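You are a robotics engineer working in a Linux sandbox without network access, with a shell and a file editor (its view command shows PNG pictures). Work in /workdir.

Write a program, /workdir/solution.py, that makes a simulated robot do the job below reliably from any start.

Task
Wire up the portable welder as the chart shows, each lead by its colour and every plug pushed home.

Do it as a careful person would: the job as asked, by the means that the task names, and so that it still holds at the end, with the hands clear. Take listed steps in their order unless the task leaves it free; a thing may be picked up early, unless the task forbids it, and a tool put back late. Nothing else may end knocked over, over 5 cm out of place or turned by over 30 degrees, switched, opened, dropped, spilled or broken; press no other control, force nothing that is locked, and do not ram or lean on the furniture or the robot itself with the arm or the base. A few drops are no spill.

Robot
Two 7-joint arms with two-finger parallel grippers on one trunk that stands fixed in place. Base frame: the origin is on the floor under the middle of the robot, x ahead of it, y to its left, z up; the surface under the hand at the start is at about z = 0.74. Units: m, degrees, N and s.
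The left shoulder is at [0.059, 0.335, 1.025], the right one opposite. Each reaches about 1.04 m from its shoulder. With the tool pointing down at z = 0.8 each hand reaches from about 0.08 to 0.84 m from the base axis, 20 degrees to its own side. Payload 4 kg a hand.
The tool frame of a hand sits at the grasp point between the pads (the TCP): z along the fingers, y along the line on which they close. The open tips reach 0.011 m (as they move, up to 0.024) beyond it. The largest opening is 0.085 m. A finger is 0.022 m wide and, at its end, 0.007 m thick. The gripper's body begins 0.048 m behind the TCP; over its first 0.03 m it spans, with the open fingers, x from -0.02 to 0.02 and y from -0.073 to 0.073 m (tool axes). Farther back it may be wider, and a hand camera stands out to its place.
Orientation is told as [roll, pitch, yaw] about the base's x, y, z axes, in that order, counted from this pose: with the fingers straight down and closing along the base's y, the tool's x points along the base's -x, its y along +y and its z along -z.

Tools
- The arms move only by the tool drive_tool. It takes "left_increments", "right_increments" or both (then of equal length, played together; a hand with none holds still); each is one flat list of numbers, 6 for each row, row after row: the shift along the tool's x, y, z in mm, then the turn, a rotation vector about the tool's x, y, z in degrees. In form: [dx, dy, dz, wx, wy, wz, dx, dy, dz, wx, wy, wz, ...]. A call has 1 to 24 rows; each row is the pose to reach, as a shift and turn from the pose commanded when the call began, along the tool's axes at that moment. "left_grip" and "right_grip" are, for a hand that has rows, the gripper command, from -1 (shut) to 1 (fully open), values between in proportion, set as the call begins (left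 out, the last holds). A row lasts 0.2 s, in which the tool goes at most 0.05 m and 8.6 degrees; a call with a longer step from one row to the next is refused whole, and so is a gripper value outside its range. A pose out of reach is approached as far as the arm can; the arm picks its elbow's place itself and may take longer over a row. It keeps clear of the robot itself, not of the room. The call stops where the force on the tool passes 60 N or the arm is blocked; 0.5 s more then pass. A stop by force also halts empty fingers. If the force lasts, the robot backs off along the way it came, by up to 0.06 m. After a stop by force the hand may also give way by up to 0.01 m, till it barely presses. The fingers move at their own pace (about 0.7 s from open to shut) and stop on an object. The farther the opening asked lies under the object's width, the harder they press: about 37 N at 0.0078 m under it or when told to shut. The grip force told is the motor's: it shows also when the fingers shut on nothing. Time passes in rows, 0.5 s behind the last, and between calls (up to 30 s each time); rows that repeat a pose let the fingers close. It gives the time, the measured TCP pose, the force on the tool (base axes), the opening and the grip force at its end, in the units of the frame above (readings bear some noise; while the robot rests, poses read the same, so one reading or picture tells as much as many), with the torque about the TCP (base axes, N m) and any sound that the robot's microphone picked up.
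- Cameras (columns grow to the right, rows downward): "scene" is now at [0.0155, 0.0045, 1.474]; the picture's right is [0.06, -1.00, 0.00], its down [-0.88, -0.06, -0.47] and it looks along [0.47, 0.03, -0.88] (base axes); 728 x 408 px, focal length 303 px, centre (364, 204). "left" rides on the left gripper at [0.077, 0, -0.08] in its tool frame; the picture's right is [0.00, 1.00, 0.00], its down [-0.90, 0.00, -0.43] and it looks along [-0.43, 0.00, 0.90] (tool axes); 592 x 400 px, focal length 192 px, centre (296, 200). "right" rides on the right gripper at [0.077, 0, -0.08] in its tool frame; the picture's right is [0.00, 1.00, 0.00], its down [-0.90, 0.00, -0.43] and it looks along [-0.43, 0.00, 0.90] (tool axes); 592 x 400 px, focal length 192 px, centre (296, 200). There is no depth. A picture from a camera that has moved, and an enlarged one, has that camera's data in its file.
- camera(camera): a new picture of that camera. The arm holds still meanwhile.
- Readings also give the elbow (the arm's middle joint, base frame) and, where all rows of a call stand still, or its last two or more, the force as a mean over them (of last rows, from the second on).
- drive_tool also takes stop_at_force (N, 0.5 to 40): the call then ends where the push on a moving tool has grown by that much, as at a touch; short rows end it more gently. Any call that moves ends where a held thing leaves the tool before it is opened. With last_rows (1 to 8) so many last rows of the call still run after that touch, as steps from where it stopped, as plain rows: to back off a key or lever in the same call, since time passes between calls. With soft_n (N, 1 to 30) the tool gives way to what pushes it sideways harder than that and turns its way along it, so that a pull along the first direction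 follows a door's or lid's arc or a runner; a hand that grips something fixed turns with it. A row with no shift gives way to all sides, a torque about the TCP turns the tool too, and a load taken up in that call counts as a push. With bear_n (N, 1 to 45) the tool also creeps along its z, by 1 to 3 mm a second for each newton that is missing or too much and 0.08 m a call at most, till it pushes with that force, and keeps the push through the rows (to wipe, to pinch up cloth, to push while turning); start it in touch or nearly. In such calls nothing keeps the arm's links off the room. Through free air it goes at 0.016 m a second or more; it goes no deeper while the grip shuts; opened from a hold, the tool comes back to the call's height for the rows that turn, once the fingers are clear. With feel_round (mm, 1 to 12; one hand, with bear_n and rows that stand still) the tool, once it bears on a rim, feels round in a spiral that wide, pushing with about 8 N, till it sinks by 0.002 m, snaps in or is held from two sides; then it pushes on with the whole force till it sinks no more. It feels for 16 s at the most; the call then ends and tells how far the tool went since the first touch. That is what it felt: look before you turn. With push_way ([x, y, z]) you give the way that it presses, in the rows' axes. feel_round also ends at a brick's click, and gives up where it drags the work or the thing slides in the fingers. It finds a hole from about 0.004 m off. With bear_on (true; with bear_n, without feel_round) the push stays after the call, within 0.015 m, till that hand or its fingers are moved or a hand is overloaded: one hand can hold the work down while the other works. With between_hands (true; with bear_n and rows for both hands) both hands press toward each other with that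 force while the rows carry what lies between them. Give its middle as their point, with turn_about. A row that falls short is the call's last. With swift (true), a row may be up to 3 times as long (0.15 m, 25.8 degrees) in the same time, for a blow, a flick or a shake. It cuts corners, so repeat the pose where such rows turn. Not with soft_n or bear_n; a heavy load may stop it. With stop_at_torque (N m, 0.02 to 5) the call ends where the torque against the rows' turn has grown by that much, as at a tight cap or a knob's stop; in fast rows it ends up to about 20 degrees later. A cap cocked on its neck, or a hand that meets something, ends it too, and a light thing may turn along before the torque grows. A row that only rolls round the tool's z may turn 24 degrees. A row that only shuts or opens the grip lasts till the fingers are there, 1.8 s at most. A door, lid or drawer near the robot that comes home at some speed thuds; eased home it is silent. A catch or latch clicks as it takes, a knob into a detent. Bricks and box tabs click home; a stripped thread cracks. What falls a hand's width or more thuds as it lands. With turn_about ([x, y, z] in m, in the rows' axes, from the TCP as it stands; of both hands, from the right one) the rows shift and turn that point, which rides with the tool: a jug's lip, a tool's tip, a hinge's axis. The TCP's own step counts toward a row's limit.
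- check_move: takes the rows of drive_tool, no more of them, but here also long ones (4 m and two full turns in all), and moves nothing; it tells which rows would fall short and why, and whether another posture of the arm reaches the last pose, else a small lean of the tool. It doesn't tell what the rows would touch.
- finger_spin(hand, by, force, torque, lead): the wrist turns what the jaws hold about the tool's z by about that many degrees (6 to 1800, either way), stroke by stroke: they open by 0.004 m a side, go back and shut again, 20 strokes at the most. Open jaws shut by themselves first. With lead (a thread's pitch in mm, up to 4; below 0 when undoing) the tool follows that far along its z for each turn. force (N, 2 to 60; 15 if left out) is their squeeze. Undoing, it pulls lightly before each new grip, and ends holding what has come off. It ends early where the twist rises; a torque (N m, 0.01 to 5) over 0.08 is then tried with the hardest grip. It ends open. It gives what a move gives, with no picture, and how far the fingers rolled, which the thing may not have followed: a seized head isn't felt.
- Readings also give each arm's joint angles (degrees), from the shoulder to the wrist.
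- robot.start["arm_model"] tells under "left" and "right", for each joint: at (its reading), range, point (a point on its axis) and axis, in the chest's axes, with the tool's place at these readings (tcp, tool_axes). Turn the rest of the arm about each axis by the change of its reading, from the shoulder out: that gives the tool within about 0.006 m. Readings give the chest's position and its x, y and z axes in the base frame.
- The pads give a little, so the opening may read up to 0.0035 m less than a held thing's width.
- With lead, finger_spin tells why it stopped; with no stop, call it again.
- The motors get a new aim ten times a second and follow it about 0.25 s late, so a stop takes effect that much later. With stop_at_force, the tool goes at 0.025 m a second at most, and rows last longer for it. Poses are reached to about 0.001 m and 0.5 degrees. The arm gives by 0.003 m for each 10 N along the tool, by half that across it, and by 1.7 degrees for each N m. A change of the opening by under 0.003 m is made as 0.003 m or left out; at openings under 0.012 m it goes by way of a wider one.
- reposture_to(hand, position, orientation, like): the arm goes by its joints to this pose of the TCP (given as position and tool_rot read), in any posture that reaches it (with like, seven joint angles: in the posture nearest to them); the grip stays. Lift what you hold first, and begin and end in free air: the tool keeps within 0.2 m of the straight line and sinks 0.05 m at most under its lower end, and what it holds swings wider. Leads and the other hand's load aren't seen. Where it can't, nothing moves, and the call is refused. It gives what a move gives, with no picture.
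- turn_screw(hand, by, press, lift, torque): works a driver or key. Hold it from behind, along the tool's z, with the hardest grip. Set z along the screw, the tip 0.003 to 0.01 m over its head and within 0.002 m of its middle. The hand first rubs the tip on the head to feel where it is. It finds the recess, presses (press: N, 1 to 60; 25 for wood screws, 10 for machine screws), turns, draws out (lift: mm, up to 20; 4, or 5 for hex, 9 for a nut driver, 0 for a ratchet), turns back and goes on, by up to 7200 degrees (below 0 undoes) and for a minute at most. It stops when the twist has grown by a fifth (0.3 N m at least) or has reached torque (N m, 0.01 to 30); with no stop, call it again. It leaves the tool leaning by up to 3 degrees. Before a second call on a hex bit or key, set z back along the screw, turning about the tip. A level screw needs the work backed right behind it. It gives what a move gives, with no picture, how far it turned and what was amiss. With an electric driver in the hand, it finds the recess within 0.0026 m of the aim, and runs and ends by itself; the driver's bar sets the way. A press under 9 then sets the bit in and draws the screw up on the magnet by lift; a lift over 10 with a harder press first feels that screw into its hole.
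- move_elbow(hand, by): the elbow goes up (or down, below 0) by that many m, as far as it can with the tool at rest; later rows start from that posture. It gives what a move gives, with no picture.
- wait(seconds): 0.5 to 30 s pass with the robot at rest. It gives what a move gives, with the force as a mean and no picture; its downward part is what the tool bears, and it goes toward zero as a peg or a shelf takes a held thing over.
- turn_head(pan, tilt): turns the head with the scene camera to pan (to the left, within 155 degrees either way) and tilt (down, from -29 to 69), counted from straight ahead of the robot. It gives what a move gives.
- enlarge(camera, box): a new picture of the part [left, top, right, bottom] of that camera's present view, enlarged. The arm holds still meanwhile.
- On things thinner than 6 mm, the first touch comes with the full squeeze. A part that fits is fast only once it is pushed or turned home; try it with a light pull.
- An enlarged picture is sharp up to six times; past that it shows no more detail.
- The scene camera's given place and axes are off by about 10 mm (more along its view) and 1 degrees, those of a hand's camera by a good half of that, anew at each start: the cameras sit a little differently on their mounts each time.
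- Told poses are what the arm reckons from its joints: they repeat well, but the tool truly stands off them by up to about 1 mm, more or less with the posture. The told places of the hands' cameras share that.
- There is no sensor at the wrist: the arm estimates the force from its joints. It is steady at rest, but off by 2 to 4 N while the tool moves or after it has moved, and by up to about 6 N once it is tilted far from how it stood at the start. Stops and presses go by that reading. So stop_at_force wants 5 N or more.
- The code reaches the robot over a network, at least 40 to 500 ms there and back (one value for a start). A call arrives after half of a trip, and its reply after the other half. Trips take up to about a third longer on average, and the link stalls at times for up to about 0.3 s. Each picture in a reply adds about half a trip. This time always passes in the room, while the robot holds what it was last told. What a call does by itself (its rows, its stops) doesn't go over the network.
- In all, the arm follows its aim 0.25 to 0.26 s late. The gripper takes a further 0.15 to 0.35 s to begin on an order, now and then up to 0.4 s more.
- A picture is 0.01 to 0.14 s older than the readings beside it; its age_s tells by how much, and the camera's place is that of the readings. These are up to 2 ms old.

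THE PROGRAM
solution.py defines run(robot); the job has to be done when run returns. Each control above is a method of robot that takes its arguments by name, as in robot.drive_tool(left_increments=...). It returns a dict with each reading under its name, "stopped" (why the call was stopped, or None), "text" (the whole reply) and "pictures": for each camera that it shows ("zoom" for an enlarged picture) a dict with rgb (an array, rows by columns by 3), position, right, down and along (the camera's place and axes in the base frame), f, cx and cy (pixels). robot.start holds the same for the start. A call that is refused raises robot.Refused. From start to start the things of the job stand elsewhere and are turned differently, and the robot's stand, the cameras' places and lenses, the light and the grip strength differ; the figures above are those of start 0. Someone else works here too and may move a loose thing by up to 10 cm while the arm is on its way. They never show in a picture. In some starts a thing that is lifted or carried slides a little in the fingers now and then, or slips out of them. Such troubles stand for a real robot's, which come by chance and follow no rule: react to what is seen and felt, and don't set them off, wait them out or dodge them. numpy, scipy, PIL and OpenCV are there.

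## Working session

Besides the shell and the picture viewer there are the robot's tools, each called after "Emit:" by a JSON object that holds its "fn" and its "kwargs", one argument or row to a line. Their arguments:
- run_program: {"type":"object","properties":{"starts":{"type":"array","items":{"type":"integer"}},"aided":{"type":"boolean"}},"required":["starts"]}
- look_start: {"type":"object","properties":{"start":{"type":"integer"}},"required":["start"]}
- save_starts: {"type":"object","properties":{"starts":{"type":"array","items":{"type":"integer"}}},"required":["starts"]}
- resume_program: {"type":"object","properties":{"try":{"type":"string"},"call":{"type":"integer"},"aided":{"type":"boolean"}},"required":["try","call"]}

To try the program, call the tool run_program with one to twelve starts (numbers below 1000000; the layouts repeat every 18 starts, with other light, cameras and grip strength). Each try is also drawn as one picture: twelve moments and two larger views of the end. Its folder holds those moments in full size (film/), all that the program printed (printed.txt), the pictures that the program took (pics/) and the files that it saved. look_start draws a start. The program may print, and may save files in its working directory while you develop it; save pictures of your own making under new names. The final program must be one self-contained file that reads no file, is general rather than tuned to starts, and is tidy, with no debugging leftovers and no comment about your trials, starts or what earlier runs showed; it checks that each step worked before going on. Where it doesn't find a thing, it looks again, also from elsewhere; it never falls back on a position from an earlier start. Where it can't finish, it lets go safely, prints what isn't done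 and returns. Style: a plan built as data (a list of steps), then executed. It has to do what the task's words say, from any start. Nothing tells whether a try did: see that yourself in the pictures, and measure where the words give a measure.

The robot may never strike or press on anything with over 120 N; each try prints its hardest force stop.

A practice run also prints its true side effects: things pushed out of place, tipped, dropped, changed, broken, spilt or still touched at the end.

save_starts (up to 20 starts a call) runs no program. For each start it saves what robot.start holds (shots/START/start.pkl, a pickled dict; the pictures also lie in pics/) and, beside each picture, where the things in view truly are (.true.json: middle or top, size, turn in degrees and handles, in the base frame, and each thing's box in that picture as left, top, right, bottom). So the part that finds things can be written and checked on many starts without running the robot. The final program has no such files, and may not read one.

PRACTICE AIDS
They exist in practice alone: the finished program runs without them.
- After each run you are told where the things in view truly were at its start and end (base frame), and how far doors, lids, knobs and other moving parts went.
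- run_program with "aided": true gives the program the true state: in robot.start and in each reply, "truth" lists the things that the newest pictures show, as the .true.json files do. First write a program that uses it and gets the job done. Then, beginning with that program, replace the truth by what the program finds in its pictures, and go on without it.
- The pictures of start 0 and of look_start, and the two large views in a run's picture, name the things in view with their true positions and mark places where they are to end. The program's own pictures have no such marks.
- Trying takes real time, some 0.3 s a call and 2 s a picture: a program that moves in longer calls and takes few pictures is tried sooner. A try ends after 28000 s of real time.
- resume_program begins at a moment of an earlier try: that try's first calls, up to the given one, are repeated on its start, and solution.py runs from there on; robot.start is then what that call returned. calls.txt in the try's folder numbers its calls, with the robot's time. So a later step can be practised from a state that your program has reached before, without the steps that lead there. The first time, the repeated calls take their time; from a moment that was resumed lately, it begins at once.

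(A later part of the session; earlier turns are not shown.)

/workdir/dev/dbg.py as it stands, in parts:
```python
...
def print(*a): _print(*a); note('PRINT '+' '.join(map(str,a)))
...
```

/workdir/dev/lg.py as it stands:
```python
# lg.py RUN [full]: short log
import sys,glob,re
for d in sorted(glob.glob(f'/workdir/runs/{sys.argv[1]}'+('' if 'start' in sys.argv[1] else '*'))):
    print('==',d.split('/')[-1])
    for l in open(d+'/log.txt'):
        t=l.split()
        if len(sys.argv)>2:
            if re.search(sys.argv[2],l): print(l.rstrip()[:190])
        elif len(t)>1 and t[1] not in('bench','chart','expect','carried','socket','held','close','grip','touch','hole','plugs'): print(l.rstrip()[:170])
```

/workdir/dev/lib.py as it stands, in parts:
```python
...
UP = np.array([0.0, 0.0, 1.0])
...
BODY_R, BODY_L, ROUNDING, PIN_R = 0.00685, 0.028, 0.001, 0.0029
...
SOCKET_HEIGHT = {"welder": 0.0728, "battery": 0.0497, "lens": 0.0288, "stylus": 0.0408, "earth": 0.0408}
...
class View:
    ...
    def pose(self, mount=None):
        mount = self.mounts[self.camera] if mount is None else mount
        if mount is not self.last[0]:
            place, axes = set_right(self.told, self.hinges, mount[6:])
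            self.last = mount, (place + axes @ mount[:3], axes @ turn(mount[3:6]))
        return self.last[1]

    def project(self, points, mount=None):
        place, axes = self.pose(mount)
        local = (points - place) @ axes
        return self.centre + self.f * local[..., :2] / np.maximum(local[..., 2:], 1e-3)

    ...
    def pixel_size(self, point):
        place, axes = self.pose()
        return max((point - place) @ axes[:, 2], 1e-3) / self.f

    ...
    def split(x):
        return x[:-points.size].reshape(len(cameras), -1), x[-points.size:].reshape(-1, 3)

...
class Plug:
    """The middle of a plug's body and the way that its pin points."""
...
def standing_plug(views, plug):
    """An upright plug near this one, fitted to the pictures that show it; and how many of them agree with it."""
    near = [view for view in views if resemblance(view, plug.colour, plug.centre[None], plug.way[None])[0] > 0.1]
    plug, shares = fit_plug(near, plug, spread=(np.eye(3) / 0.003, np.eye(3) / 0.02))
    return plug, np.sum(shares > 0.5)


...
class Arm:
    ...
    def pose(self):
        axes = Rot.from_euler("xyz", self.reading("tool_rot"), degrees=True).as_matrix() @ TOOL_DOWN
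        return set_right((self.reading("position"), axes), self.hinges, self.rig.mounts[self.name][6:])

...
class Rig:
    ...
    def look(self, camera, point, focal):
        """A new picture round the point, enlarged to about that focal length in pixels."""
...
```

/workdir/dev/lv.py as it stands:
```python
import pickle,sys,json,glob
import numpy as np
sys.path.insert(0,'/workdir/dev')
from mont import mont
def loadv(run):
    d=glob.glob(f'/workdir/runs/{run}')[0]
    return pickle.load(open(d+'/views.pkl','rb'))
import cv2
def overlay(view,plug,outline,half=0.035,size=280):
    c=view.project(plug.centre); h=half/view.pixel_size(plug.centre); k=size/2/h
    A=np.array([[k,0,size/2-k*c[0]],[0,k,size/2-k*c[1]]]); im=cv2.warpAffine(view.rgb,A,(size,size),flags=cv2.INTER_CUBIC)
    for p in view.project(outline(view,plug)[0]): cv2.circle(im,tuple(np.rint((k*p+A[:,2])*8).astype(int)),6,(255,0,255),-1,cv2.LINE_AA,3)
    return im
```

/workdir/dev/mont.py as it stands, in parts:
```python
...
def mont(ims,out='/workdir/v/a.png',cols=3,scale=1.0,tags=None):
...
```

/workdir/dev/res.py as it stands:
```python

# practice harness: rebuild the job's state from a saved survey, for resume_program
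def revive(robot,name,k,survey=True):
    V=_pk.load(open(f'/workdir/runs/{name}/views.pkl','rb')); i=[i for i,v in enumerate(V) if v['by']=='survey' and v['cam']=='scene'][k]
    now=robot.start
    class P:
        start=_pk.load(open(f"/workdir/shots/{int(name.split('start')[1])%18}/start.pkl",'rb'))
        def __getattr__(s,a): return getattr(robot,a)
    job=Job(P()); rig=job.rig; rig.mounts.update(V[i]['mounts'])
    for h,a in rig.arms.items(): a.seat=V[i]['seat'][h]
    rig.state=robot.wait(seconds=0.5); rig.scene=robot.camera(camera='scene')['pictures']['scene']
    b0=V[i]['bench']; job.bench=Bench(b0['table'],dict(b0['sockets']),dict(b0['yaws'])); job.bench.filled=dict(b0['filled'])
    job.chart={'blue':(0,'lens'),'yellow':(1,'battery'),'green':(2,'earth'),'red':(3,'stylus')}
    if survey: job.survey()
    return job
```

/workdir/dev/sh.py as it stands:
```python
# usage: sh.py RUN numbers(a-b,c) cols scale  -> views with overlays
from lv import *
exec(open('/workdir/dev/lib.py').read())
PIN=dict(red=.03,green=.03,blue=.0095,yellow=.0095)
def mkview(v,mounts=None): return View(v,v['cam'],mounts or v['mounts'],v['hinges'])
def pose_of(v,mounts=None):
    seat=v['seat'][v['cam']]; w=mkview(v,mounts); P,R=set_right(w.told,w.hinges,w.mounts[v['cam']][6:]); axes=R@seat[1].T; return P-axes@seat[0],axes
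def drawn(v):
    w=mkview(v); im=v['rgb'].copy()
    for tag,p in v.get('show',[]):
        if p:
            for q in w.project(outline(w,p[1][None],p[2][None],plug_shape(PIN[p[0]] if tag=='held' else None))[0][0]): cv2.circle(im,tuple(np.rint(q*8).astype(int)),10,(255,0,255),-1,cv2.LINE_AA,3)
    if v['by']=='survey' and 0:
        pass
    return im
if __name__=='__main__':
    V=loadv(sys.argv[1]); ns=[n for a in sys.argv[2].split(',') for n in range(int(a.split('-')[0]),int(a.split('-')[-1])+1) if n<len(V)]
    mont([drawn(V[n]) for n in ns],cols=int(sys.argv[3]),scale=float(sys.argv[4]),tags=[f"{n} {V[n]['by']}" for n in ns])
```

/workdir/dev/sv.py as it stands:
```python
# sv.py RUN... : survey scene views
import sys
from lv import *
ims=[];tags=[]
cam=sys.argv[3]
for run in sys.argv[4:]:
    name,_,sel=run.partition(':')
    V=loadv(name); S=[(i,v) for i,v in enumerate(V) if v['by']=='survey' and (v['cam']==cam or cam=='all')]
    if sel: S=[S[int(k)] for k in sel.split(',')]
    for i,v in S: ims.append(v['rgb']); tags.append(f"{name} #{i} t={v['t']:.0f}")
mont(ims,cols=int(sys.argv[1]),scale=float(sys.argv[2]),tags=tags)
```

Emit:
{"fn": "run_program", "kwargs": {
  "starts": [7,17,4,11]
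}}

```text
start 7: the program ran to its end; ended at 647 s after 329 calls; force stops 0; side effects: none; picture: runs/031_start7/film.png
truly, at the start (base frame, m): yellow lead middle [0.337, 0.304, 0.743]; yellow plug middle [0.282, 0.192, 0.747], turned -25.0 degrees; yellow plug middle [0.32, 0.181, 0.747], turned 169.0 degrees; blue lead middle [0.347, -0.136, 0.743]; blue plug middle [0.344, -0.011, 0.747], turned -176.0 degrees; blue plug middle [0.383, -0.019, 0.747], turned -159.0 degrees; red lead middle [0.338, 0.203, 0.745]; red plug middle [0.342, 0.072, 0.747], turned -160.0 degrees; red plug middle [0.382, 0.078, 0.747], turned 6.0 degrees; green lead middle [0.318, -0.21, 0.744]; green plug middle [0.248, -0.096, 0.747], turned -153.0 degrees; green plug middle [0.274, -0.084, 0.747], turned -164.0 degrees; lens stand middle [0.457, 0.175, 0.795], turned -87.0 degrees; portable welder middle [0.477, 0.021, 0.776], turned -92.0 degrees; battery pack middle [0.524, 0.281, 0.765], turned -95.0 degrees; stylus stand middle [0.471, -0.132, 0.797], turned -98.0 degrees
truly, at the end (base frame, m): yellow lead middle [0.489, 0.17, 0.829]; yellow plug middle [0.494, 0.283, 0.804], turned -40.0 degrees; yellow plug middle [0.455, 0.043, 0.826], turned -14.0 degrees; blue lead middle [0.438, 0.078, 0.83]; blue plug middle [0.456, 0.085, 0.826], turned -136.0 degrees; blue plug middle [0.425, 0.173, 0.782], turned -141.0 degrees; red lead middle [0.436, -0.019, 0.84]; red plug middle [0.453, -0.041, 0.816], turned 49.0 degrees; red plug middle [0.442, -0.128, 0.784], turned 22.0 degrees; green lead middle [0.513, -0.106, 0.821]; green plug middle [0.499, -0.239, 0.784], turned -159.0 degrees; green plug middle [0.454, 0.001, 0.82], turned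 -146.0 degrees; purple cloth middle [0.409, 0.519, 0.753], its own corners [[0.283, 0.609, 0.746], [0.282, 0.423, 0.748], [0.553, 0.45, 0.746], [0.546, 0.606, 0.746]], 64% lying open; pink mailer left inner wall middle [0.36, -0.498, 0.741], turned to 0.0 degrees (shut 90.0, open 0.0); pink mailer left wall top middle [0.36, -0.53, 0.741], turned to 0.0 degrees (shut 90.0, open 0.0); wooden tray middle [0.41, 0.515, 0.749], turned -90.0 degrees
truly, parts that move: pink mailer left inner wall turns from 90 (shut) to 0 (open) degrees: 0 at the start, 0 to 0 on the way, 0 at the end; pink mailer left wall top turns from 90 (shut) to 0 (open) degrees: 0 at the start, 0 to 0 on the way, 0 at the end; pink mailer left outer wall turns from 90 (shut) to 0 (open) degrees: -0 at the start, -0 to -0 on the way, -0 at the end; pink mailer left back ear turns from 90 (shut) to 0 (open) degrees: 0 at the start, 0 to 0 on the way, 0 at the end
Done: all plugs are home.

start 17: the program ran to its end; ended at 709 s after 388 calls; force stops 0; side effects: none; picture: runs/031_start17/film.png
truly, at the start (base frame, m): yellow lead middle [0.294, 0.28, 0.743]; yellow plug middle [0.256, 0.169, 0.747], turned 162.0 degrees; yellow plug middle [0.293, 0.153, 0.747], turned 167.0 degrees; blue lead middle [0.363, -0.104, 0.743]; blue plug middle [0.343, 0.019, 0.747], turned -173.0 degrees; blue plug middle [0.383, 0.019, 0.747], turned -135.0 degrees; red lead middle [0.342, 0.369, 0.743]; red plug middle [0.335, 0.235, 0.747], turned -165.0 degrees; red plug middle [0.374, 0.239, 0.747], turned -7.0 degrees; green lead middle [0.295, -0.14, 0.743]; green plug middle [0.267, -0.009, 0.747], turned -10.0 degrees; green plug middle [0.307, -0.006, 0.747], turned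 -6.0 degrees; stylus stand middle [0.479, -0.042, 0.797], turned -86.0 degrees; portable welder middle [0.487, 0.118, 0.776], turned -85.0 degrees; battery pack middle [0.46, 0.381, 0.765], turned -75.0 degrees; earth block middle [0.515, -0.152, 0.76], turned -102.0 degrees
truly, at the end (base frame, m): yellow lead middle [0.477, 0.283, 0.851]; yellow plug middle [0.431, 0.374, 0.804], turned -1.0 degrees; yellow plug middle [0.463, 0.136, 0.826], turned 9.0 degrees; blue lead middle [0.476, 0.155, 0.839]; blue plug middle [0.459, 0.178, 0.826], turned -174.0 degrees; blue plug middle [0.44, 0.272, 0.783], turned -169.0 degrees; red lead middle [0.519, 0.045, 0.834]; red plug middle [0.471, 0.053, 0.816], turned 4.0 degrees; red plug middle [0.45, -0.044, 0.784], turned 26.0 degrees; green lead middle [0.485, -0.045, 0.826]; green plug middle [0.467, 0.095, 0.816], turned -111.0 degrees; green plug middle [0.485, -0.145, 0.784], turned 168.0 degrees; pink mailer left outer wall middle [0.36, -0.462, 0.741], turned to -0.0 degrees (shut 90.0, open 0.0); pink mailer left wall top middle [0.36, -0.43, 0.741], turned to 0.0 degrees (shut 90.0, open 0.0); pink mailer middle [0.36, -0.58, 0.741], turned -90.0 degrees; pink mailer left front ear middle [0.278, -0.471, 0.741], turned to -0.0 degrees (shut 90.0, open 0.0)
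truly, parts that move: pink mailer left inner wall turns from 90 (shut) to 0 (open) degrees: 0 at the start, 0 to 0 on the way, 0 at the end; pink mailer left outer wall turns from 90 (shut) to 0 (open) degrees: -0 at the start, -0 to -0 on the way, -0 at the end; pink mailer left wall top turns from 90 (shut) to 0 (open) degrees: 0 at the start, 0 to 0 on the way, 0 at the end; pink mailer left front ear turns from 90 (shut) to 0 (open) degrees: -0 at the start, -0 to -0 on the way, -0 at the end; pink mailer left back ear turns from 90 (shut) to 0 (open) degrees: 0 at the start, 0 to 0 on the way, 0 at the end
Done: all plugs are home.

start 4: the program ran to its end; ended at 554 s after 306 calls; force stops 0; side effects: none; picture: runs/031_start4/film.png
truly, at the start (base frame, m): yellow lead middle [0.299, 0.17, 0.743]; yellow plug middle [0.24, 0.06, 0.747], turned 174.0 degrees; yellow plug middle [0.278, 0.047, 0.747], turned -177.0 degrees; blue lead middle [0.329, -0.148, 0.743]; blue plug middle [0.344, -0.024, 0.747], turned 174.0 degrees; blue plug middle [0.382, -0.036, 0.747], turned -30.0 degrees; red lead middle [0.347, 0.259, 0.744]; red plug middle [0.322, 0.127, 0.747], turned 176.0 degrees; red plug middle [0.361, 0.125, 0.747], turned 178.0 degrees; green lead middle [0.302, -0.214, 0.744]; green plug middle [0.245, -0.092, 0.747], turned -161.0 degrees; green plug middle [0.293, -0.079, 0.747], turned 178.0 degrees; stylus stand middle [0.533, -0.144, 0.797], turned -98.0 degrees; battery pack middle [0.525, 0.273, 0.765], turned -88.0 degrees; portable welder middle [0.498, 0.019, 0.776], turned -99.0 degrees; lens stand middle [0.481, 0.18, 0.795], turned -90.0 degrees
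truly, at the end (base frame, m): yellow lead middle [0.513, 0.146, 0.828]; yellow plug middle [0.487, 0.274, 0.805], turned -15.0 degrees; yellow plug middle [0.48, 0.044, 0.826], turned -28.0 degrees; blue lead middle [0.515, 0.091, 0.846]; blue plug middle [0.487, 0.085, 0.826], turned 141.0 degrees; blue plug middle [0.45, 0.18, 0.782], turned 179.0 degrees; red lead middle [0.536, -0.033, 0.84]; red plug middle [0.466, -0.039, 0.816], turned 36.0 degrees; red plug middle [0.504, -0.14, 0.784], turned 19.0 degrees; green lead middle [0.51, -0.115, 0.838]; green plug middle [0.508, -0.243, 0.784], turned -90.0 degrees; green plug middle [0.473, 0.002, 0.816], turned 146.0 degrees; purple cloth middle [0.409, 0.519, 0.753], its own corners [[0.283, 0.609, 0.746], [0.282, 0.423, 0.748], [0.553, 0.45, 0.746], [0.546, 0.606, 0.746]], 64% lying open; pink mailer left inner wall middle [0.36, -0.498, 0.741], turned to 0.0 degrees (shut 90.0, open 0.0); pink mailer left wall top middle [0.36, -0.53, 0.741], turned to 0.0 degrees (shut 90.0, open 0.0); wooden tray middle [0.41, 0.515, 0.749], turned -90.0 degrees
truly, parts that move: pink mailer left inner wall turns from 90 (shut) to 0 (open) degrees: 0 at the start, 0 to 0 on the way, 0 at the end; pink mailer left wall top turns from 90 (shut) to 0 (open) degrees: 0 at the start, 0 to 0 on the way, 0 at the end; pink mailer left outer wall turns from 90 (shut) to 0 (open) degrees: -0 at the start, -0 to -0 on the way, -0 at the end; pink mailer left front ear turns from 90 (shut) to 0 (open) degrees: -0 at the start, -0 to -0 on the way, -0 at the end
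Done: all plugs are home.

start 11: the program ran to its end; ended at 974 s after 514 calls; force stops 0; side effects: none; picture: runs/031_start11/film.png
truly, at the start (base frame, m): yellow lead middle [0.249, 0.169, 0.743]; yellow plug middle [0.243, 0.045, 0.747], turned -164.0 degrees; yellow plug middle [0.281, 0.049, 0.747], turned -60.0 degrees; blue lead middle [0.407, -0.223, 0.743]; blue plug middle [0.344, -0.116, 0.747], turned -107.0 degrees; blue plug middle [0.381, -0.102, 0.747], turned -142.0 degrees; red lead middle [0.33, 0.225, 0.743]; red plug middle [0.341, 0.096, 0.747], turned -148.0 degrees; red plug middle [0.383, 0.096, 0.747], turned -41.0 degrees; green lead middle [0.309, -0.135, 0.743]; green plug middle [0.348, -0.022, 0.747], turned -13.0 degrees; green plug middle [0.388, -0.026, 0.747], turned -101.0 degrees; stylus stand middle [0.475, -0.144, 0.797], turned -88.0 degrees; earth block middle [0.534, -0.252, 0.76], turned -106.0 degrees; portable welder middle [0.49, 0.017, 0.776], turned -86.0 degrees; wiring chart middle [0.675, 0.031, 0.873], turned -89.0 degrees
truly, at the end (base frame, m): yellow lead middle [0.475, 0.145, 0.833]; yellow plug middle [0.438, 0.275, 0.804], turned -3.0 degrees; yellow plug middle [0.43, 0.063, 0.826], turned -69.0 degrees; blue lead middle [0.453, 0.083, 0.837]; blue plug middle [0.451, 0.099, 0.827], turned 68.0 degrees; blue plug middle [0.447, 0.175, 0.782], turned 168.0 degrees; red lead middle [0.412, -0.079, 0.842]; red plug middle [0.387, -0.009, 0.819], turned 123.0 degrees; red plug middle [0.432, -0.228, 0.785], turned 47.0 degrees; green lead middle [0.404, 0.006, 0.846]; green plug middle [0.411, 0.109, 0.751], turned 121.0 degrees; green plug middle [0.409, 0.027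, 0.816], turned 165.0 degrees; purple cloth middle [0.409, 0.519, 0.753], its own corners [[0.283, 0.609, 0.746], [0.282, 0.423, 0.748], [0.553, 0.45, 0.746], [0.546, 0.606, 0.746]], 64% lying open; pink mailer left inner wall middle [0.36, -0.498, 0.741], turned to 0.0 degrees (shut 90.0, open 0.0); wooden tray middle [0.41, 0.515, 0.749], turned -90.0 degrees; pink mailer left wall top middle [0.36, -0.53, 0.741], turned to 0.0 degrees (shut 90.0, open 0.0)
truly, parts that move: pink mailer left inner wall turns from 90 (shut) to 0 (open) degrees: 0 at the start, 0 to 0 on the way, 0 at the end; pink mailer left wall top turns from 90 (shut) to 0 (open) degrees: 0 at the start, 0 to 0 on the way, 0 at the end; pink mailer left outer wall turns from 90 (shut) to 0 (open) degrees: -0 at the start, -0 to -0 on the way, -0 at the end; pink mailer left front ear turns from 90 (shut) to 0 (open) degrees: -0 at the start, -0 to -0 on the way, -0 at the end
green lead: the fingers met something on their way down
green lead: it is not where it was seen
green lead: the left hand did not get where it was sent: it fell short
the green lead is not connected after 8 attempts
green lead: no way found to take a plug
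green lead: it is not where it was seen
green lead: no way found to take a plug
green lead: no way found to take a plug
green lead: no way found to take a plug
green lead: it is not where it was seen
the green lead is not connected after 8 attempts
Not done: the green plug is not in the earth's socket
```

```bash
cd /workdir/dev; python3 lg.py 031_start7 'route|n=[2-4][0-9]|seated|nohole|PRINT|harder' | cut -c1-150 | sed -n 1,22p; python3 lg.py 031_start11 'route|n=26|moved [a-z]|nohole|PRINT|harder|order' | cut -c1-150; python3 sv.py 4 0.54 scene 031_start11:0,1,2,3,4,5,6,7,8,9,10,-1
```

```text
== 031_start7
95 route arm=left socket=('stylus', 0) style=[78 -8.0 0.022 0.000] s=0.000 at=[0.379 0.087 0.747] gcost=2.4 cost=5.6 tried=1
122 press n=26 heard=['snap'] went=[-0.097 0.864 -33] F=[-0.600 -0.700 3.3] st=: it sank and bears again, or is held from
130 press n=34 heard=['snap'] went=[-0.195 0.504 -1.5] F=[-2.6 -0.600 34] st=
132 seated top=5.0 width=6.9
156 route arm=right socket=None style=[60 0.000 0.038 40] s=0.000 at=[0.382 -0.019 0.748] gcost=2.9 cost=4.2 tried=1
197 route arm=right socket=('lens', 0) style=[78 0.000 0.030 0.000] s=0.000 at=[0.294 0.057 0.749] gcost=0.000 cost=3.7 tried=1
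224 press n=26 heard=['snap'] went=[1.0 -0.695 -15.5] F=[2.9 -4.2 3.3] st=): it sank and bears again, or is held fro
232 press n=34 heard=['snap'] went=[1.3 1.5 -1.5] F=[0.300 -8.2 35] st=
233 seated top=4.2 width=6.4
260 route arm=right socket=('welder', 1) style=[78 0.000 0.030 0.000] s=0.000 at=[0.350 0.169 0.748] gcost=0.000 cost=2.2 tried=1
290 press n=26 heard=['snap'] went=[-0.005 0.110 -14.5] F=[1.9 -4.3 3.5] st=): it sank and bears again, or is held fro
297 press n=34 heard=['snap'] went=[-0.118 0.519 -1.6] F=[-1.8 -4.8 34] st=
299 seated top=4.7 width=6.4
323 route arm=right socket=('battery', 0) style=[78 0.000 0.030 0.000] s=0.000 at=[0.273 0.186 0.749] gcost=0.531 cost=3.6 tried=1
362 press n=26 heard=[] went=[-0.103 0.204 -6.6] F=[-0.400 -9.0 8.5] st=
365 press n=26 heard=['snap'] went=[-0.507 -0.492 -4.8] F=[1.3 -8.8 25.5] st=
375 press n=34 heard=['snap'] went=[0.476 1.6 -0.994] F=[0.100 -9.7 33] st=
377 seated top=5.1 width=6.9
405 route arm=left socket=('welder', 2) style=[78 0.000 0.022 0.000] s=0.000 at=[0.280 -0.094 0.748] gcost=1.5 cost=3.8 tried=1
437 press n=26 heard=[] went=[-0.193 1.9 -32] F=[0.000 -2.3 4.5] st=: it sank and bears again, or is held from
440 press n=26 heard=['snap'] went=[-0.098 0.500 -1.6] F=[-2.7 0.000 25.2] st=
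== 031_start11
73 order order=['blue', 'red', 'green', 'yellow']
90 route arm=right socket=('lens', 0) style=[78 8.0 0.030 0.000] s=0.000 at=[0.381 -0.102 0.747] gcost=2.6 cost=6.3 tried=1
118 press n=26 heard=['snap'] went=[-0.409 -0.215 -14.2] F=[0.500 2.6 3.5] st=): it sank and bears again, or is held fro
150 route arm=left socket=('stylus', 0) style=[78 0.000 0.022 0.000] s=0.000 at=[0.380 0.105 0.747] gcost=0.539 cost=3.8 tried=1
180 press n=26 heard=['snap'] went=[-0.082 -0.701 -37] F=[-3.3 -0.500 2.0] st=: it sank and bears again, or is held from
215 route arm=right socket=None style=[70 0.000 0.022 0.000] s=0.000 at=[0.387 -0.037 0.747] gcost=4.6 cost=5.9 tried=1
224 PRINT green lead: the fingers met something on their way down
242 route arm=left socket=None style=[70 0.000 0.030 0.000] s=0.030 at=[0.381 -0.066 0.747] gcost=5.4 cost=6.5 tried=1
281 route arm=right socket=None style=[60 0.000 0.043 52] s=0.000 at=[0.346 0.025 0.747] gcost=2.3 cost=3.3 tried=1
316 route arm=left socket=('welder', 2) style=[78 0.000 0.030 0.000] s=0.000 at=[0.324 0.101 0.747] gcost=0.000 cost=9.9 tried=1
342 press n=26 heard=[] went=[-0.892 -1.2 -34] F=[-2.7 2.8 3.9] st=: it sank and bears again, or is held from
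344 press n=26 heard=[] went=[0.601 -0.408 -1.4] F=[-4.4 1.2 25.0] st=
378 route arm=right socket=None style=[70 -16.0 0.030 0.000] s=0.090 at=[0.393 0.053 0.797] gcost=4.0 cost=6.6 tried=1
384 PRINT green lead: it is not where it was seen
403 route arm=right socket=None style=[60 0.000 0.043 52] s=0.000 at=[0.413 0.092 0.747] gcost=3.4 cost=4.4 tried=1
437 route arm=left socket=('earth', 0) style=[78 0.000 0.030 0.000] s=0.000 at=[0.348 0.088 0.747] gcost=0.000 cost=3.7 tried=1
478 press n=26 heard=[] went=[2.3 1.7 -5.0] F=[-11.2 -5.4 7.3] st=
480 press n=26 heard=[] went=[0.407 -2.0 -0.500] F=[-7.5 -0.300 25.4] st=
499 PRINT green lead: the left hand did not get where it was sent: it fell short
504 moved stylus by=[-12.7 -83 0.000] yaw=45
504 moved earth by=[14.6 -5.6 0.000] yaw=-5.0
514 route arm=right socket=None style=[60 0.000 0.034 -25.0] s=0.000 at=[0.369 0.047 0.747] gcost=1.2 cost=1.9 tried=1
541 PRINT the green lead is not connected after 8 attempts
552 route arm=right socket=('welder', 1) style=[78 0.000 0.022 0.000] s=0.000 at=[0.281 0.049 0.747] gcost=0.713 cost=2.9 tried=1
579 press n=26 heard=['snap'] went=[-0.005 0.695 -15.0] F=[-1.7 1.3 4.5] st=): it sank and bears again, or is held fro
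609 route arm=right socket=('battery', 0) style=[78 0.000 0.030 0.000] s=0.000 at=[0.263 0.049 0.747] gcost=0.000 cost=2.8 tried=1
634 press n=26 heard=['snap'] went=[-1.1 -0.009 -13.5] F=[0.000 2.7 1.2] st=): it sank and bears again, or is held fro
664 route arm=left socket=('welder', 3) style=[78 0.000 0.022 0.000] s=0.000 at=[0.347 0.030 0.747] gcost=0.611 cost=2.3 tried=1
694 press n=26 heard=['snap'] went=[-0.495 -0.696 -36] F=[-1.6 1.9 4.1] st=: it sank and bears again, or is held from
722 route arm=right socket=('welder', 0) style=[78 0.000 0.030 0.000] s=0.000 at=[0.329 -0.017 0.747] gcost=0.000 cost=1.8 tried=1
746 press n=26 heard=['snap'] went=[-0.407 0.295 -14.6] F=[-2.3 4.1 3.2] st=): it sank and bears again, or is held fro
776 route arm=right socket=None style=[45 0.000 0.034 25.0] s=0.000 at=[0.428 0.039 0.779] gcost=3.0 cost=5.1 tried=1
813 route arm=left socket=None style=[45 0.000 0.033 52] s=0.210 at=[0.458 -0.084 0.797] gcost=13.3 cost=18.0 tried=1
846 moved welder by=[-49 29.1 0.000] yaw=-33
846 PRINT green lead: no way found to take a plug
875 route arm=left socket=None style=[50 0.000 0.030 0.000] s=0.078 at=[0.379 0.099 0.812] gcost=4.0 cost=6.4 tried=1
880 PRINT green lead: it is not where it was seen
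892 PRINT green lead: no way found to take a plug
907 PRINT green lead: no way found to take a plug
926 PRINT green lead: no way found to take a plug
956 route arm=left socket=None style=[70 50 0.030 0.000] s=0.102 at=[0.371 0.087 0.845] gcost=4.3 cost=7.7 tried=1
962 PRINT green lead: it is not where it was seen
974 PRINT the green lead is not connected after 8 attempts
974 PRINT Not done: the green plug is not in the earth's socket
```

View /workdir/v/a.png

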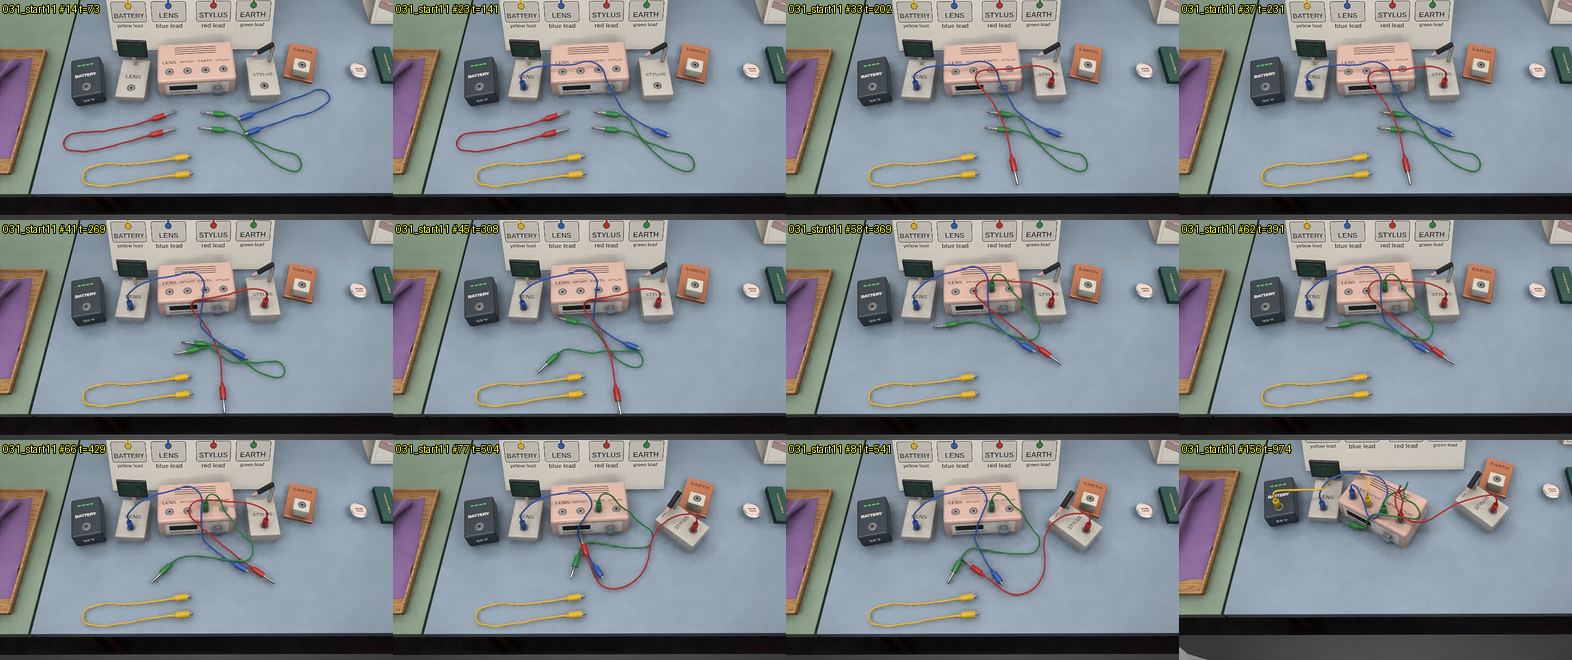

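```bash
cd /workdir/dev; cat > t40.py <<'E'
# proud height from the survey views
from off import *
import glob
allv=[]
for d in sorted(glob.glob('/workdir/runs/02[78]*'))+sorted(glob.glob('/workdir/runs/03*')):
    name=d.split('/')[-1]
    V=loadv(name); S=[i for i,v in enumerate(V) if v['by']=='survey' and v['cam']=='scene']
    i=S[-1]; b0=V[i]['bench']; views=[mkview(v) for v in V[i:i+3]]; out=[]
    for s in sorted(b0['filled']):
        p=b0['sockets'][s]; c=b0['filled'][s]
        plug,n=standing_plug(views,Plug(c,p+UP*BODY_L/2,-UP)); dz=1000*(plug.centre[2]-p[2]-BODY_L/2)
        dz0=1000*(plug.centre[2]-b0['table']-SOCKET_HEIGHT[s[0]]-BODY_L/2)
        out.append(f"{s[0][:3]}{s[1]} {dz:4.1f}/{dz0:4.1f}({n})")
    print(name[1:3],name[9:].ljust(2),' '.join(out))
E
python3 t40.py
```

```text
27 12 bat0  1.9/ 1.4(3) ear0  0.5/-0.1(3) len0  1.4/ 0.4(2) sty0  0.1/ 0.4(2) wel0  0.3/-0.1(3) wel1 -0.0/-0.7(3) wel2  0.3/-0.6(3) wel3 -0.0/ 0.5(3)
27 15 bat0 -1.2/ 0.9(3) ear0 -0.9/-1.1(2) len0 -1.9/-1.0(3) sty0 -0.2/-0.2(3) wel0 -0.4/-0.4(3) wel1  0.1/ 0.1(2) wel2 -1.0/-0.1(3) wel3  0.6/-0.5(2)
27 2  bat0  0.2/ 0.7(3) ear0 -0.3/-0.7(3) sty0 -0.7/-0.7(3) wel1 -1.0/-1.7(3) wel2  0.5/-0.6(2) wel3 -1.5/-1.9(2)
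27 9  bat0 -0.1/ 0.8(2) ear0 -1.5/-1.0(3) len0  0.4/-0.5(3) sty0 -1.4/-1.0(3) wel0 -0.7/ 0.1(2) wel1 -0.4/-0.5(3) wel2  0.1/-0.0(1) wel3 -1.6/-0.1(2)
28 14 bat0  0.6/ 1.2(3) ear0  0.6/-0.5(3) len0  0.8/ 0.1(3) sty0 -1.0/-0.4(3) wel0 -0.6/-1.0(2) wel1  1.0/-0.2(3) wel2 -0.2/-0.7(3) wel3  0.7/-0.8(3)
28 17 bat0  0.2/ 1.9(3) ear0 -1.0/-0.5(3) len0 -1.7/-0.1(2) sty0  0.0/-0.6(3) wel0 -1.4/-0.1(3) wel1 -0.0/ 0.0(3) wel2 -1.4/ 0.1(1) wel3  0.8/-0.4(3)
28 2  bat0  0.2/ 1.1(3) ear0  1.0/-0.1(3) len0 -0.3/-0.3(2) sty0 -0.5/-0.1(3) wel0 -0.9/-1.3(1) wel1  0.3/-0.5(3) wel2  2.1/ 3.1(3) wel3 -1.0/-0.6(3)
28 6  bat0  0.7/-0.0(1) ear0 -2.3/-0.8(3) len0  0.7/-0.7(2) sty0 -1.0/ 0.0(3) wel0  0.0/-1.4(2) wel1  0.3/ 0.2(2) wel2  0.7/-0.6(2) wel3 -0.1/ 0.2(2)
28 7  bat0  0.5/ 0.9(3) ear0 -0.2/-0.4(2) len0  1.2/-0.5(3) sty0  0.0/ 0.2(0) wel2  0.4/-1.2(2) wel3 -2.1/-0.6(3)
30 2  ear0  1.0/-0.1(3) len0 -0.2/-0.2(3) sty0 -0.5/-0.1(3) wel0 -1.9/-2.4(2) wel2  2.3/ 3.0(3) wel3 -2.1/-1.7(3)
31 11 bat0  0.7/ 1.6(3) len0  0.3/-1.2(2) sty0 -1.0/ 0.1(3) wel0 -0.4/-0.5(2) wel1 -0.5/-1.3(3) wel2 -2.0/-1.4(3) wel3  1.6/ 3.1(3)
31 17 bat0  0.3/ 1.5(3) ear0 -2.4/-1.4(3) len0 -0.2/-0.2(2) sty0 -2.6/-1.5(3) wel0 -1.5/ 0.1(3) wel1 -0.3/-0.8(3) wel2 -0.7/-0.7(1) wel3  0.2/-0.8(3)
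31 4  bat0  0.5/ 0.6(3) ear0  0.4/-0.8(3) len0 -0.1/-0.4(3) sty0  0.5/-0.3(2) wel0 -1.0/-0.4(2) wel1 -1.3/-2.2(3) wel2 -0.7/-1.0(2) wel3 -0.8/-0.7(3)
31 7  bat0  2.0/ 0.8(3) ear0 -1.3/-0.4(3) len0 -0.2/-0.4(3) sty0  1.5/ 0.2(3) wel0 -0.6/-0.2(2) wel1 -1.2/-0.7(3) wel2  2.8/ 3.1(2) wel3 -0.5/-0.5(3)
```

```bash
cd /workdir/dev; cat > x5.py <<'E'
def _run(robot):
    t=robot.start['time_s']
    name=min([('028_start17',574),('031_start7',647),('028_start2',668)],key=lambda a:abs(a[1]-t))[0]
    job=revive(robot,name,-1)
    for s,p in job.bench.sockets.items():
        for cam in job.rig.mounts: job.rig.look(cam,p+0.01*UP,2000)
E
cat lib.py dbg.py res.py x5.py > ../solution.py; for r in 028_start17 031_start7 028_start2; do tail -1 ../runs/$r/calls.txt; done
```

```text
319 574.0 s enlarge
329 647.1 s enlarge
347 668.5 s enlarge
```

Emit:
{"fn": "resume_program", "kwargs": {
  "try": "031_start7",
  "call": 326
}}

```text
start 7: the program ran to its end; ended at 658 s after 29 calls; force stops 0; side effects: none; picture: runs/032_start7/film.png
truly, at the start (base frame, m): yellow lead middle [0.337, 0.304, 0.743]; yellow plug middle [0.282, 0.192, 0.747], turned -25.0 degrees; yellow plug middle [0.32, 0.181, 0.747], turned 169.0 degrees; blue lead middle [0.347, -0.136, 0.743]; blue plug middle [0.344, -0.011, 0.747], turned -176.0 degrees; blue plug middle [0.383, -0.019, 0.747], turned -159.0 degrees; red lead middle [0.338, 0.203, 0.745]; red plug middle [0.342, 0.072, 0.747], turned -160.0 degrees; red plug middle [0.382, 0.078, 0.747], turned 6.0 degrees; green lead middle [0.318, -0.21, 0.744]; green plug middle [0.248, -0.096, 0.747], turned -153.0 degrees; green plug middle [0.274, -0.084, 0.747], turned -164.0 degrees; lens stand middle [0.457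, 0.175, 0.795], turned -87.0 degrees; portable welder middle [0.477, 0.021, 0.776], turned -92.0 degrees; battery pack middle [0.524, 0.281, 0.765], turned -95.0 degrees; stylus stand middle [0.471, -0.132, 0.797], turned -98.0 degrees
truly, at the end (base frame, m): yellow lead middle [0.489, 0.17, 0.829]; yellow plug middle [0.494, 0.283, 0.804], turned -40.0 degrees; yellow plug middle [0.455, 0.043, 0.826], turned -14.0 degrees; blue lead middle [0.438, 0.078, 0.83]; blue plug middle [0.456, 0.085, 0.826], turned -136.0 degrees; blue plug middle [0.425, 0.173, 0.782], turned -141.0 degrees; red lead middle [0.436, -0.019, 0.84]; red plug middle [0.453, -0.041, 0.816], turned 49.0 degrees; red plug middle [0.442, -0.128, 0.784], turned 22.0 degrees; green lead middle [0.513, -0.106, 0.821]; green plug middle [0.499, -0.239, 0.784], turned -159.0 degrees; green plug middle [0.454, 0.001, 0.82], turned -146.0 degrees; purple cloth middle [0.409, 0.519, 0.753], its own corners [[0.283, 0.609, 0.746], [0.282, 0.423, 0.748], [0.553, 0.45, 0.746], [0.546, 0.606, 0.746]], 64% lying open; pink mailer left inner wall middle [0.36, -0.498, 0.741], turned to 0.0 degrees (shut 90.0, open 0.0); pink mailer left wall top middle [0.36, -0.53, 0.741], turned to 0.0 degrees (shut 90.0, open 0.0); wooden tray middle [0.41, 0.515, 0.749], turned -90.0 degrees
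truly, parts that move: pink mailer left inner wall turns from 90 (shut) to 0 (open) degrees: 0 at the start, 0 to 0 on the way, 0 at the end; pink mailer left wall top turns from 90 (shut) to 0 (open) degrees: 0 at the start, 0 to 0 on the way, 0 at the end; pink mailer left outer wall turns from 90 (shut) to 0 (open) degrees: -0 at the start, -0 to -0 on the way, -0 at the end; pink mailer left back ear turns from 90 (shut) to 0 (open) degrees: 0 at the start, 0 to 0 on the way, 0 at the end
```

Emit:
{"fn": "resume_program", "kwargs": {
  "try": "028_start17",
  "call": 316
}}

```text
start 17: the program ran to its end; ended at 580 s after 29 calls; force stops 0; side effects: none; picture: runs/033_start17/film.png
truly, at the start (base frame, m): yellow lead middle [0.294, 0.28, 0.743]; yellow plug middle [0.256, 0.169, 0.747], turned 162.0 degrees; yellow plug middle [0.293, 0.153, 0.747], turned 167.0 degrees; blue lead middle [0.363, -0.104, 0.743]; blue plug middle [0.343, 0.019, 0.747], turned -173.0 degrees; blue plug middle [0.383, 0.019, 0.747], turned -135.0 degrees; red lead middle [0.342, 0.369, 0.743]; red plug middle [0.335, 0.235, 0.747], turned -165.0 degrees; red plug middle [0.374, 0.239, 0.747], turned -7.0 degrees; green lead middle [0.295, -0.14, 0.743]; green plug middle [0.267, -0.009, 0.747], turned -10.0 degrees; green plug middle [0.307, -0.006, 0.747], turned -6.0 degrees; stylus stand middle [0.479, -0.042, 0.797], turned -86.0 degrees; portable welder middle [0.487, 0.118, 0.776], turned -85.0 degrees; battery pack middle [0.46, 0.381, 0.765], turned -75.0 degrees; earth block middle [0.515, -0.152, 0.76], turned -102.0 degrees
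truly, at the end (base frame, m): yellow lead middle [0.469, 0.278, 0.838]; yellow plug middle [0.43, 0.374, 0.804], turned -9.0 degrees; yellow plug middle [0.462, 0.136, 0.828], turned 9.0 degrees; blue lead middle [0.463, 0.144, 0.839]; blue plug middle [0.44, 0.272, 0.783], turned -140.0 degrees; blue plug middle [0.46, 0.178, 0.826], turned 179.0 degrees; red lead middle [0.449, 0.068, 0.83]; red plug middle [0.449, -0.044, 0.784], turned -18.0 degrees; red plug middle [0.471, 0.053, 0.816], turned -19.0 degrees; green lead middle [0.484, -0.044, 0.829]; green plug middle [0.467, 0.095, 0.819], turned -113.0 degrees; green plug middle [0.485, -0.145, 0.784], turned 169.0 degrees; pink mailer left outer wall middle [0.36, -0.462, 0.741], turned to -0.0 degrees (shut 90.0, open 0.0); pink mailer left wall top middle [0.36, -0.43, 0.741], turned to 0.0 degrees (shut 90.0, open 0.0); pink mailer middle [0.36, -0.58, 0.741], turned -90.0 degrees; pink mailer left front ear middle [0.278, -0.471, 0.741], turned to -0.0 degrees (shut 90.0, open 0.0)
truly, parts that move: pink mailer left inner wall turns from 90 (shut) to 0 (open) degrees: 0 at the start, 0 to 0 on the way, 0 at the end; pink mailer left outer wall turns from 90 (shut) to 0 (open) degrees: -0 at the start, -0 to -0 on the way, -0 at the end; pink mailer left wall top turns from 90 (shut) to 0 (open) degrees: 0 at the start, 0 to 0 on the way, 0 at the end; pink mailer left front ear turns from 90 (shut) to 0 (open) degrees: -0 at the start, -0 to -0 on the way, -0 at the end; pink mailer left back ear turns from 90 (shut) to 0 (open) degrees: 0 at the start, 0 to 0 on the way, 0 at the end
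```

Emit:
{"fn": "resume_program", "kwargs": {
  "try": "028_start2",
  "call": 344
}}

```text
start 2: the program ran to its end; ended at 675 s after 29 calls; force stops 0; side effects: none; picture: runs/034_start2/film.png
truly, at the start (base frame, m): yellow lead middle [0.251, 0.217, 0.743]; yellow plug middle [0.258, 0.093, 0.747], turned -157.0 degrees; yellow plug middle [0.297, 0.101, 0.747], turned -155.0 degrees; blue lead middle [0.37, -0.162, 0.743]; blue plug middle [0.348, -0.041, 0.747], turned -172.0 degrees; blue plug middle [0.388, -0.038, 0.747], turned -164.0 degrees; red lead middle [0.355, 0.211, 0.743]; red plug middle [0.335, 0.078, 0.747], turned -170.0 degrees; red plug middle [0.375, 0.078, 0.747], turned -13.0 degrees; green lead middle [0.277, -0.223, 0.743]; green plug middle [0.257, -0.09, 0.747], turned -14.0 degrees; green plug middle [0.297, -0.09, 0.747], turned -9.0 degrees; battery pack middle [0.456, 0.289, 0.765], turned -85.0 degrees; lens stand middle [0.508, 0.186, 0.795], turned -87.0 degrees; stylus stand middle [0.457, -0.148, 0.797], turned -94.0 degrees; portable welder middle [0.474, 0.02, 0.776], turned -90.0 degrees
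truly, at the end (base frame, m): yellow lead middle [0.466, 0.17, 0.83]; yellow plug middle [0.426, 0.286, 0.804], turned -32.0 degrees; yellow plug middle [0.452, 0.041, 0.826], turned -21.0 degrees; blue lead middle [0.451, 0.074, 0.83]; blue plug middle [0.477, 0.183, 0.782], turned -139.0 degrees; blue plug middle [0.452, 0.081, 0.827], turned 168.0 degrees; red lead middle [0.45, -0.014, 0.841]; red plug middle [0.427, -0.146, 0.784], turned -20.0 degrees; red plug middle [0.452, -0.043, 0.816], turned -27.0 degrees; green lead middle [0.444, -0.144, 0.828]; green plug middle [0.452, -0.001, 0.819], turned -156.0 degrees; green plug middle [0.468, -0.243, 0.784], turned 170.0 degrees; purple cloth middle [0.409, 0.519, 0.753], its own corners [[0.283, 0.609, 0.746], [0.282, 0.423, 0.748], [0.554, 0.449, 0.746], [0.547, 0.606, 0.746]], 64% lying open; pink mailer left inner wall middle [0.36, -0.498, 0.741], turned to 0.0 degrees (shut 90.0, open 0.0); pink mailer left wall top middle [0.36, -0.53, 0.741], turned to 0.0 degrees (shut 90.0, open 0.0); wooden tray middle [0.41, 0.515, 0.749], turned -90.0 degrees
truly, parts that move: pink mailer left inner wall turns from 90 (shut) to 0 (open) degrees: 0 at the start, 0 to 0 on the way, 0 at the end; pink mailer left wall top turns from 90 (shut) to 0 (open) degrees: 0 at the start, 0 to 0 on the way, 0 at the end
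```

```bash
cd /workdir/dev; cat > t41.py <<'E'
from off import *
ims=[];tags=[]
for name,k in (('032_start7',2),('033_start17',1),('033_start17',2),('034_start2',2)):
    V=loadv(name); Z=[v for v in V if v['by']=='_run']
    for v in Z[3*k:3*k+3]:
        w=mkview(v); c=w.project(v['point']); im=v['rgb']; h=int(0.045/w.pixel_size(v['point']))
        M=np.float32([[190/h,0,190-c[0]*190/h],[0,190/h,190-c[1]*190/h]]); im=cv2.warpAffine(im,M,(380,380),flags=cv2.INTER_CUBIC)
        if v['cam']!='scene': im=np.ascontiguousarray(im[::-1,::-1]) if w.pose()[1][2,1]>0 else im
        ims.append(im); tags.append(f"{name} wel{k} {v['cam']}")
mont(ims,cols=6,scale=0.7,tags=tags)
E
python3 t41.py
```

```text
(no output)
```

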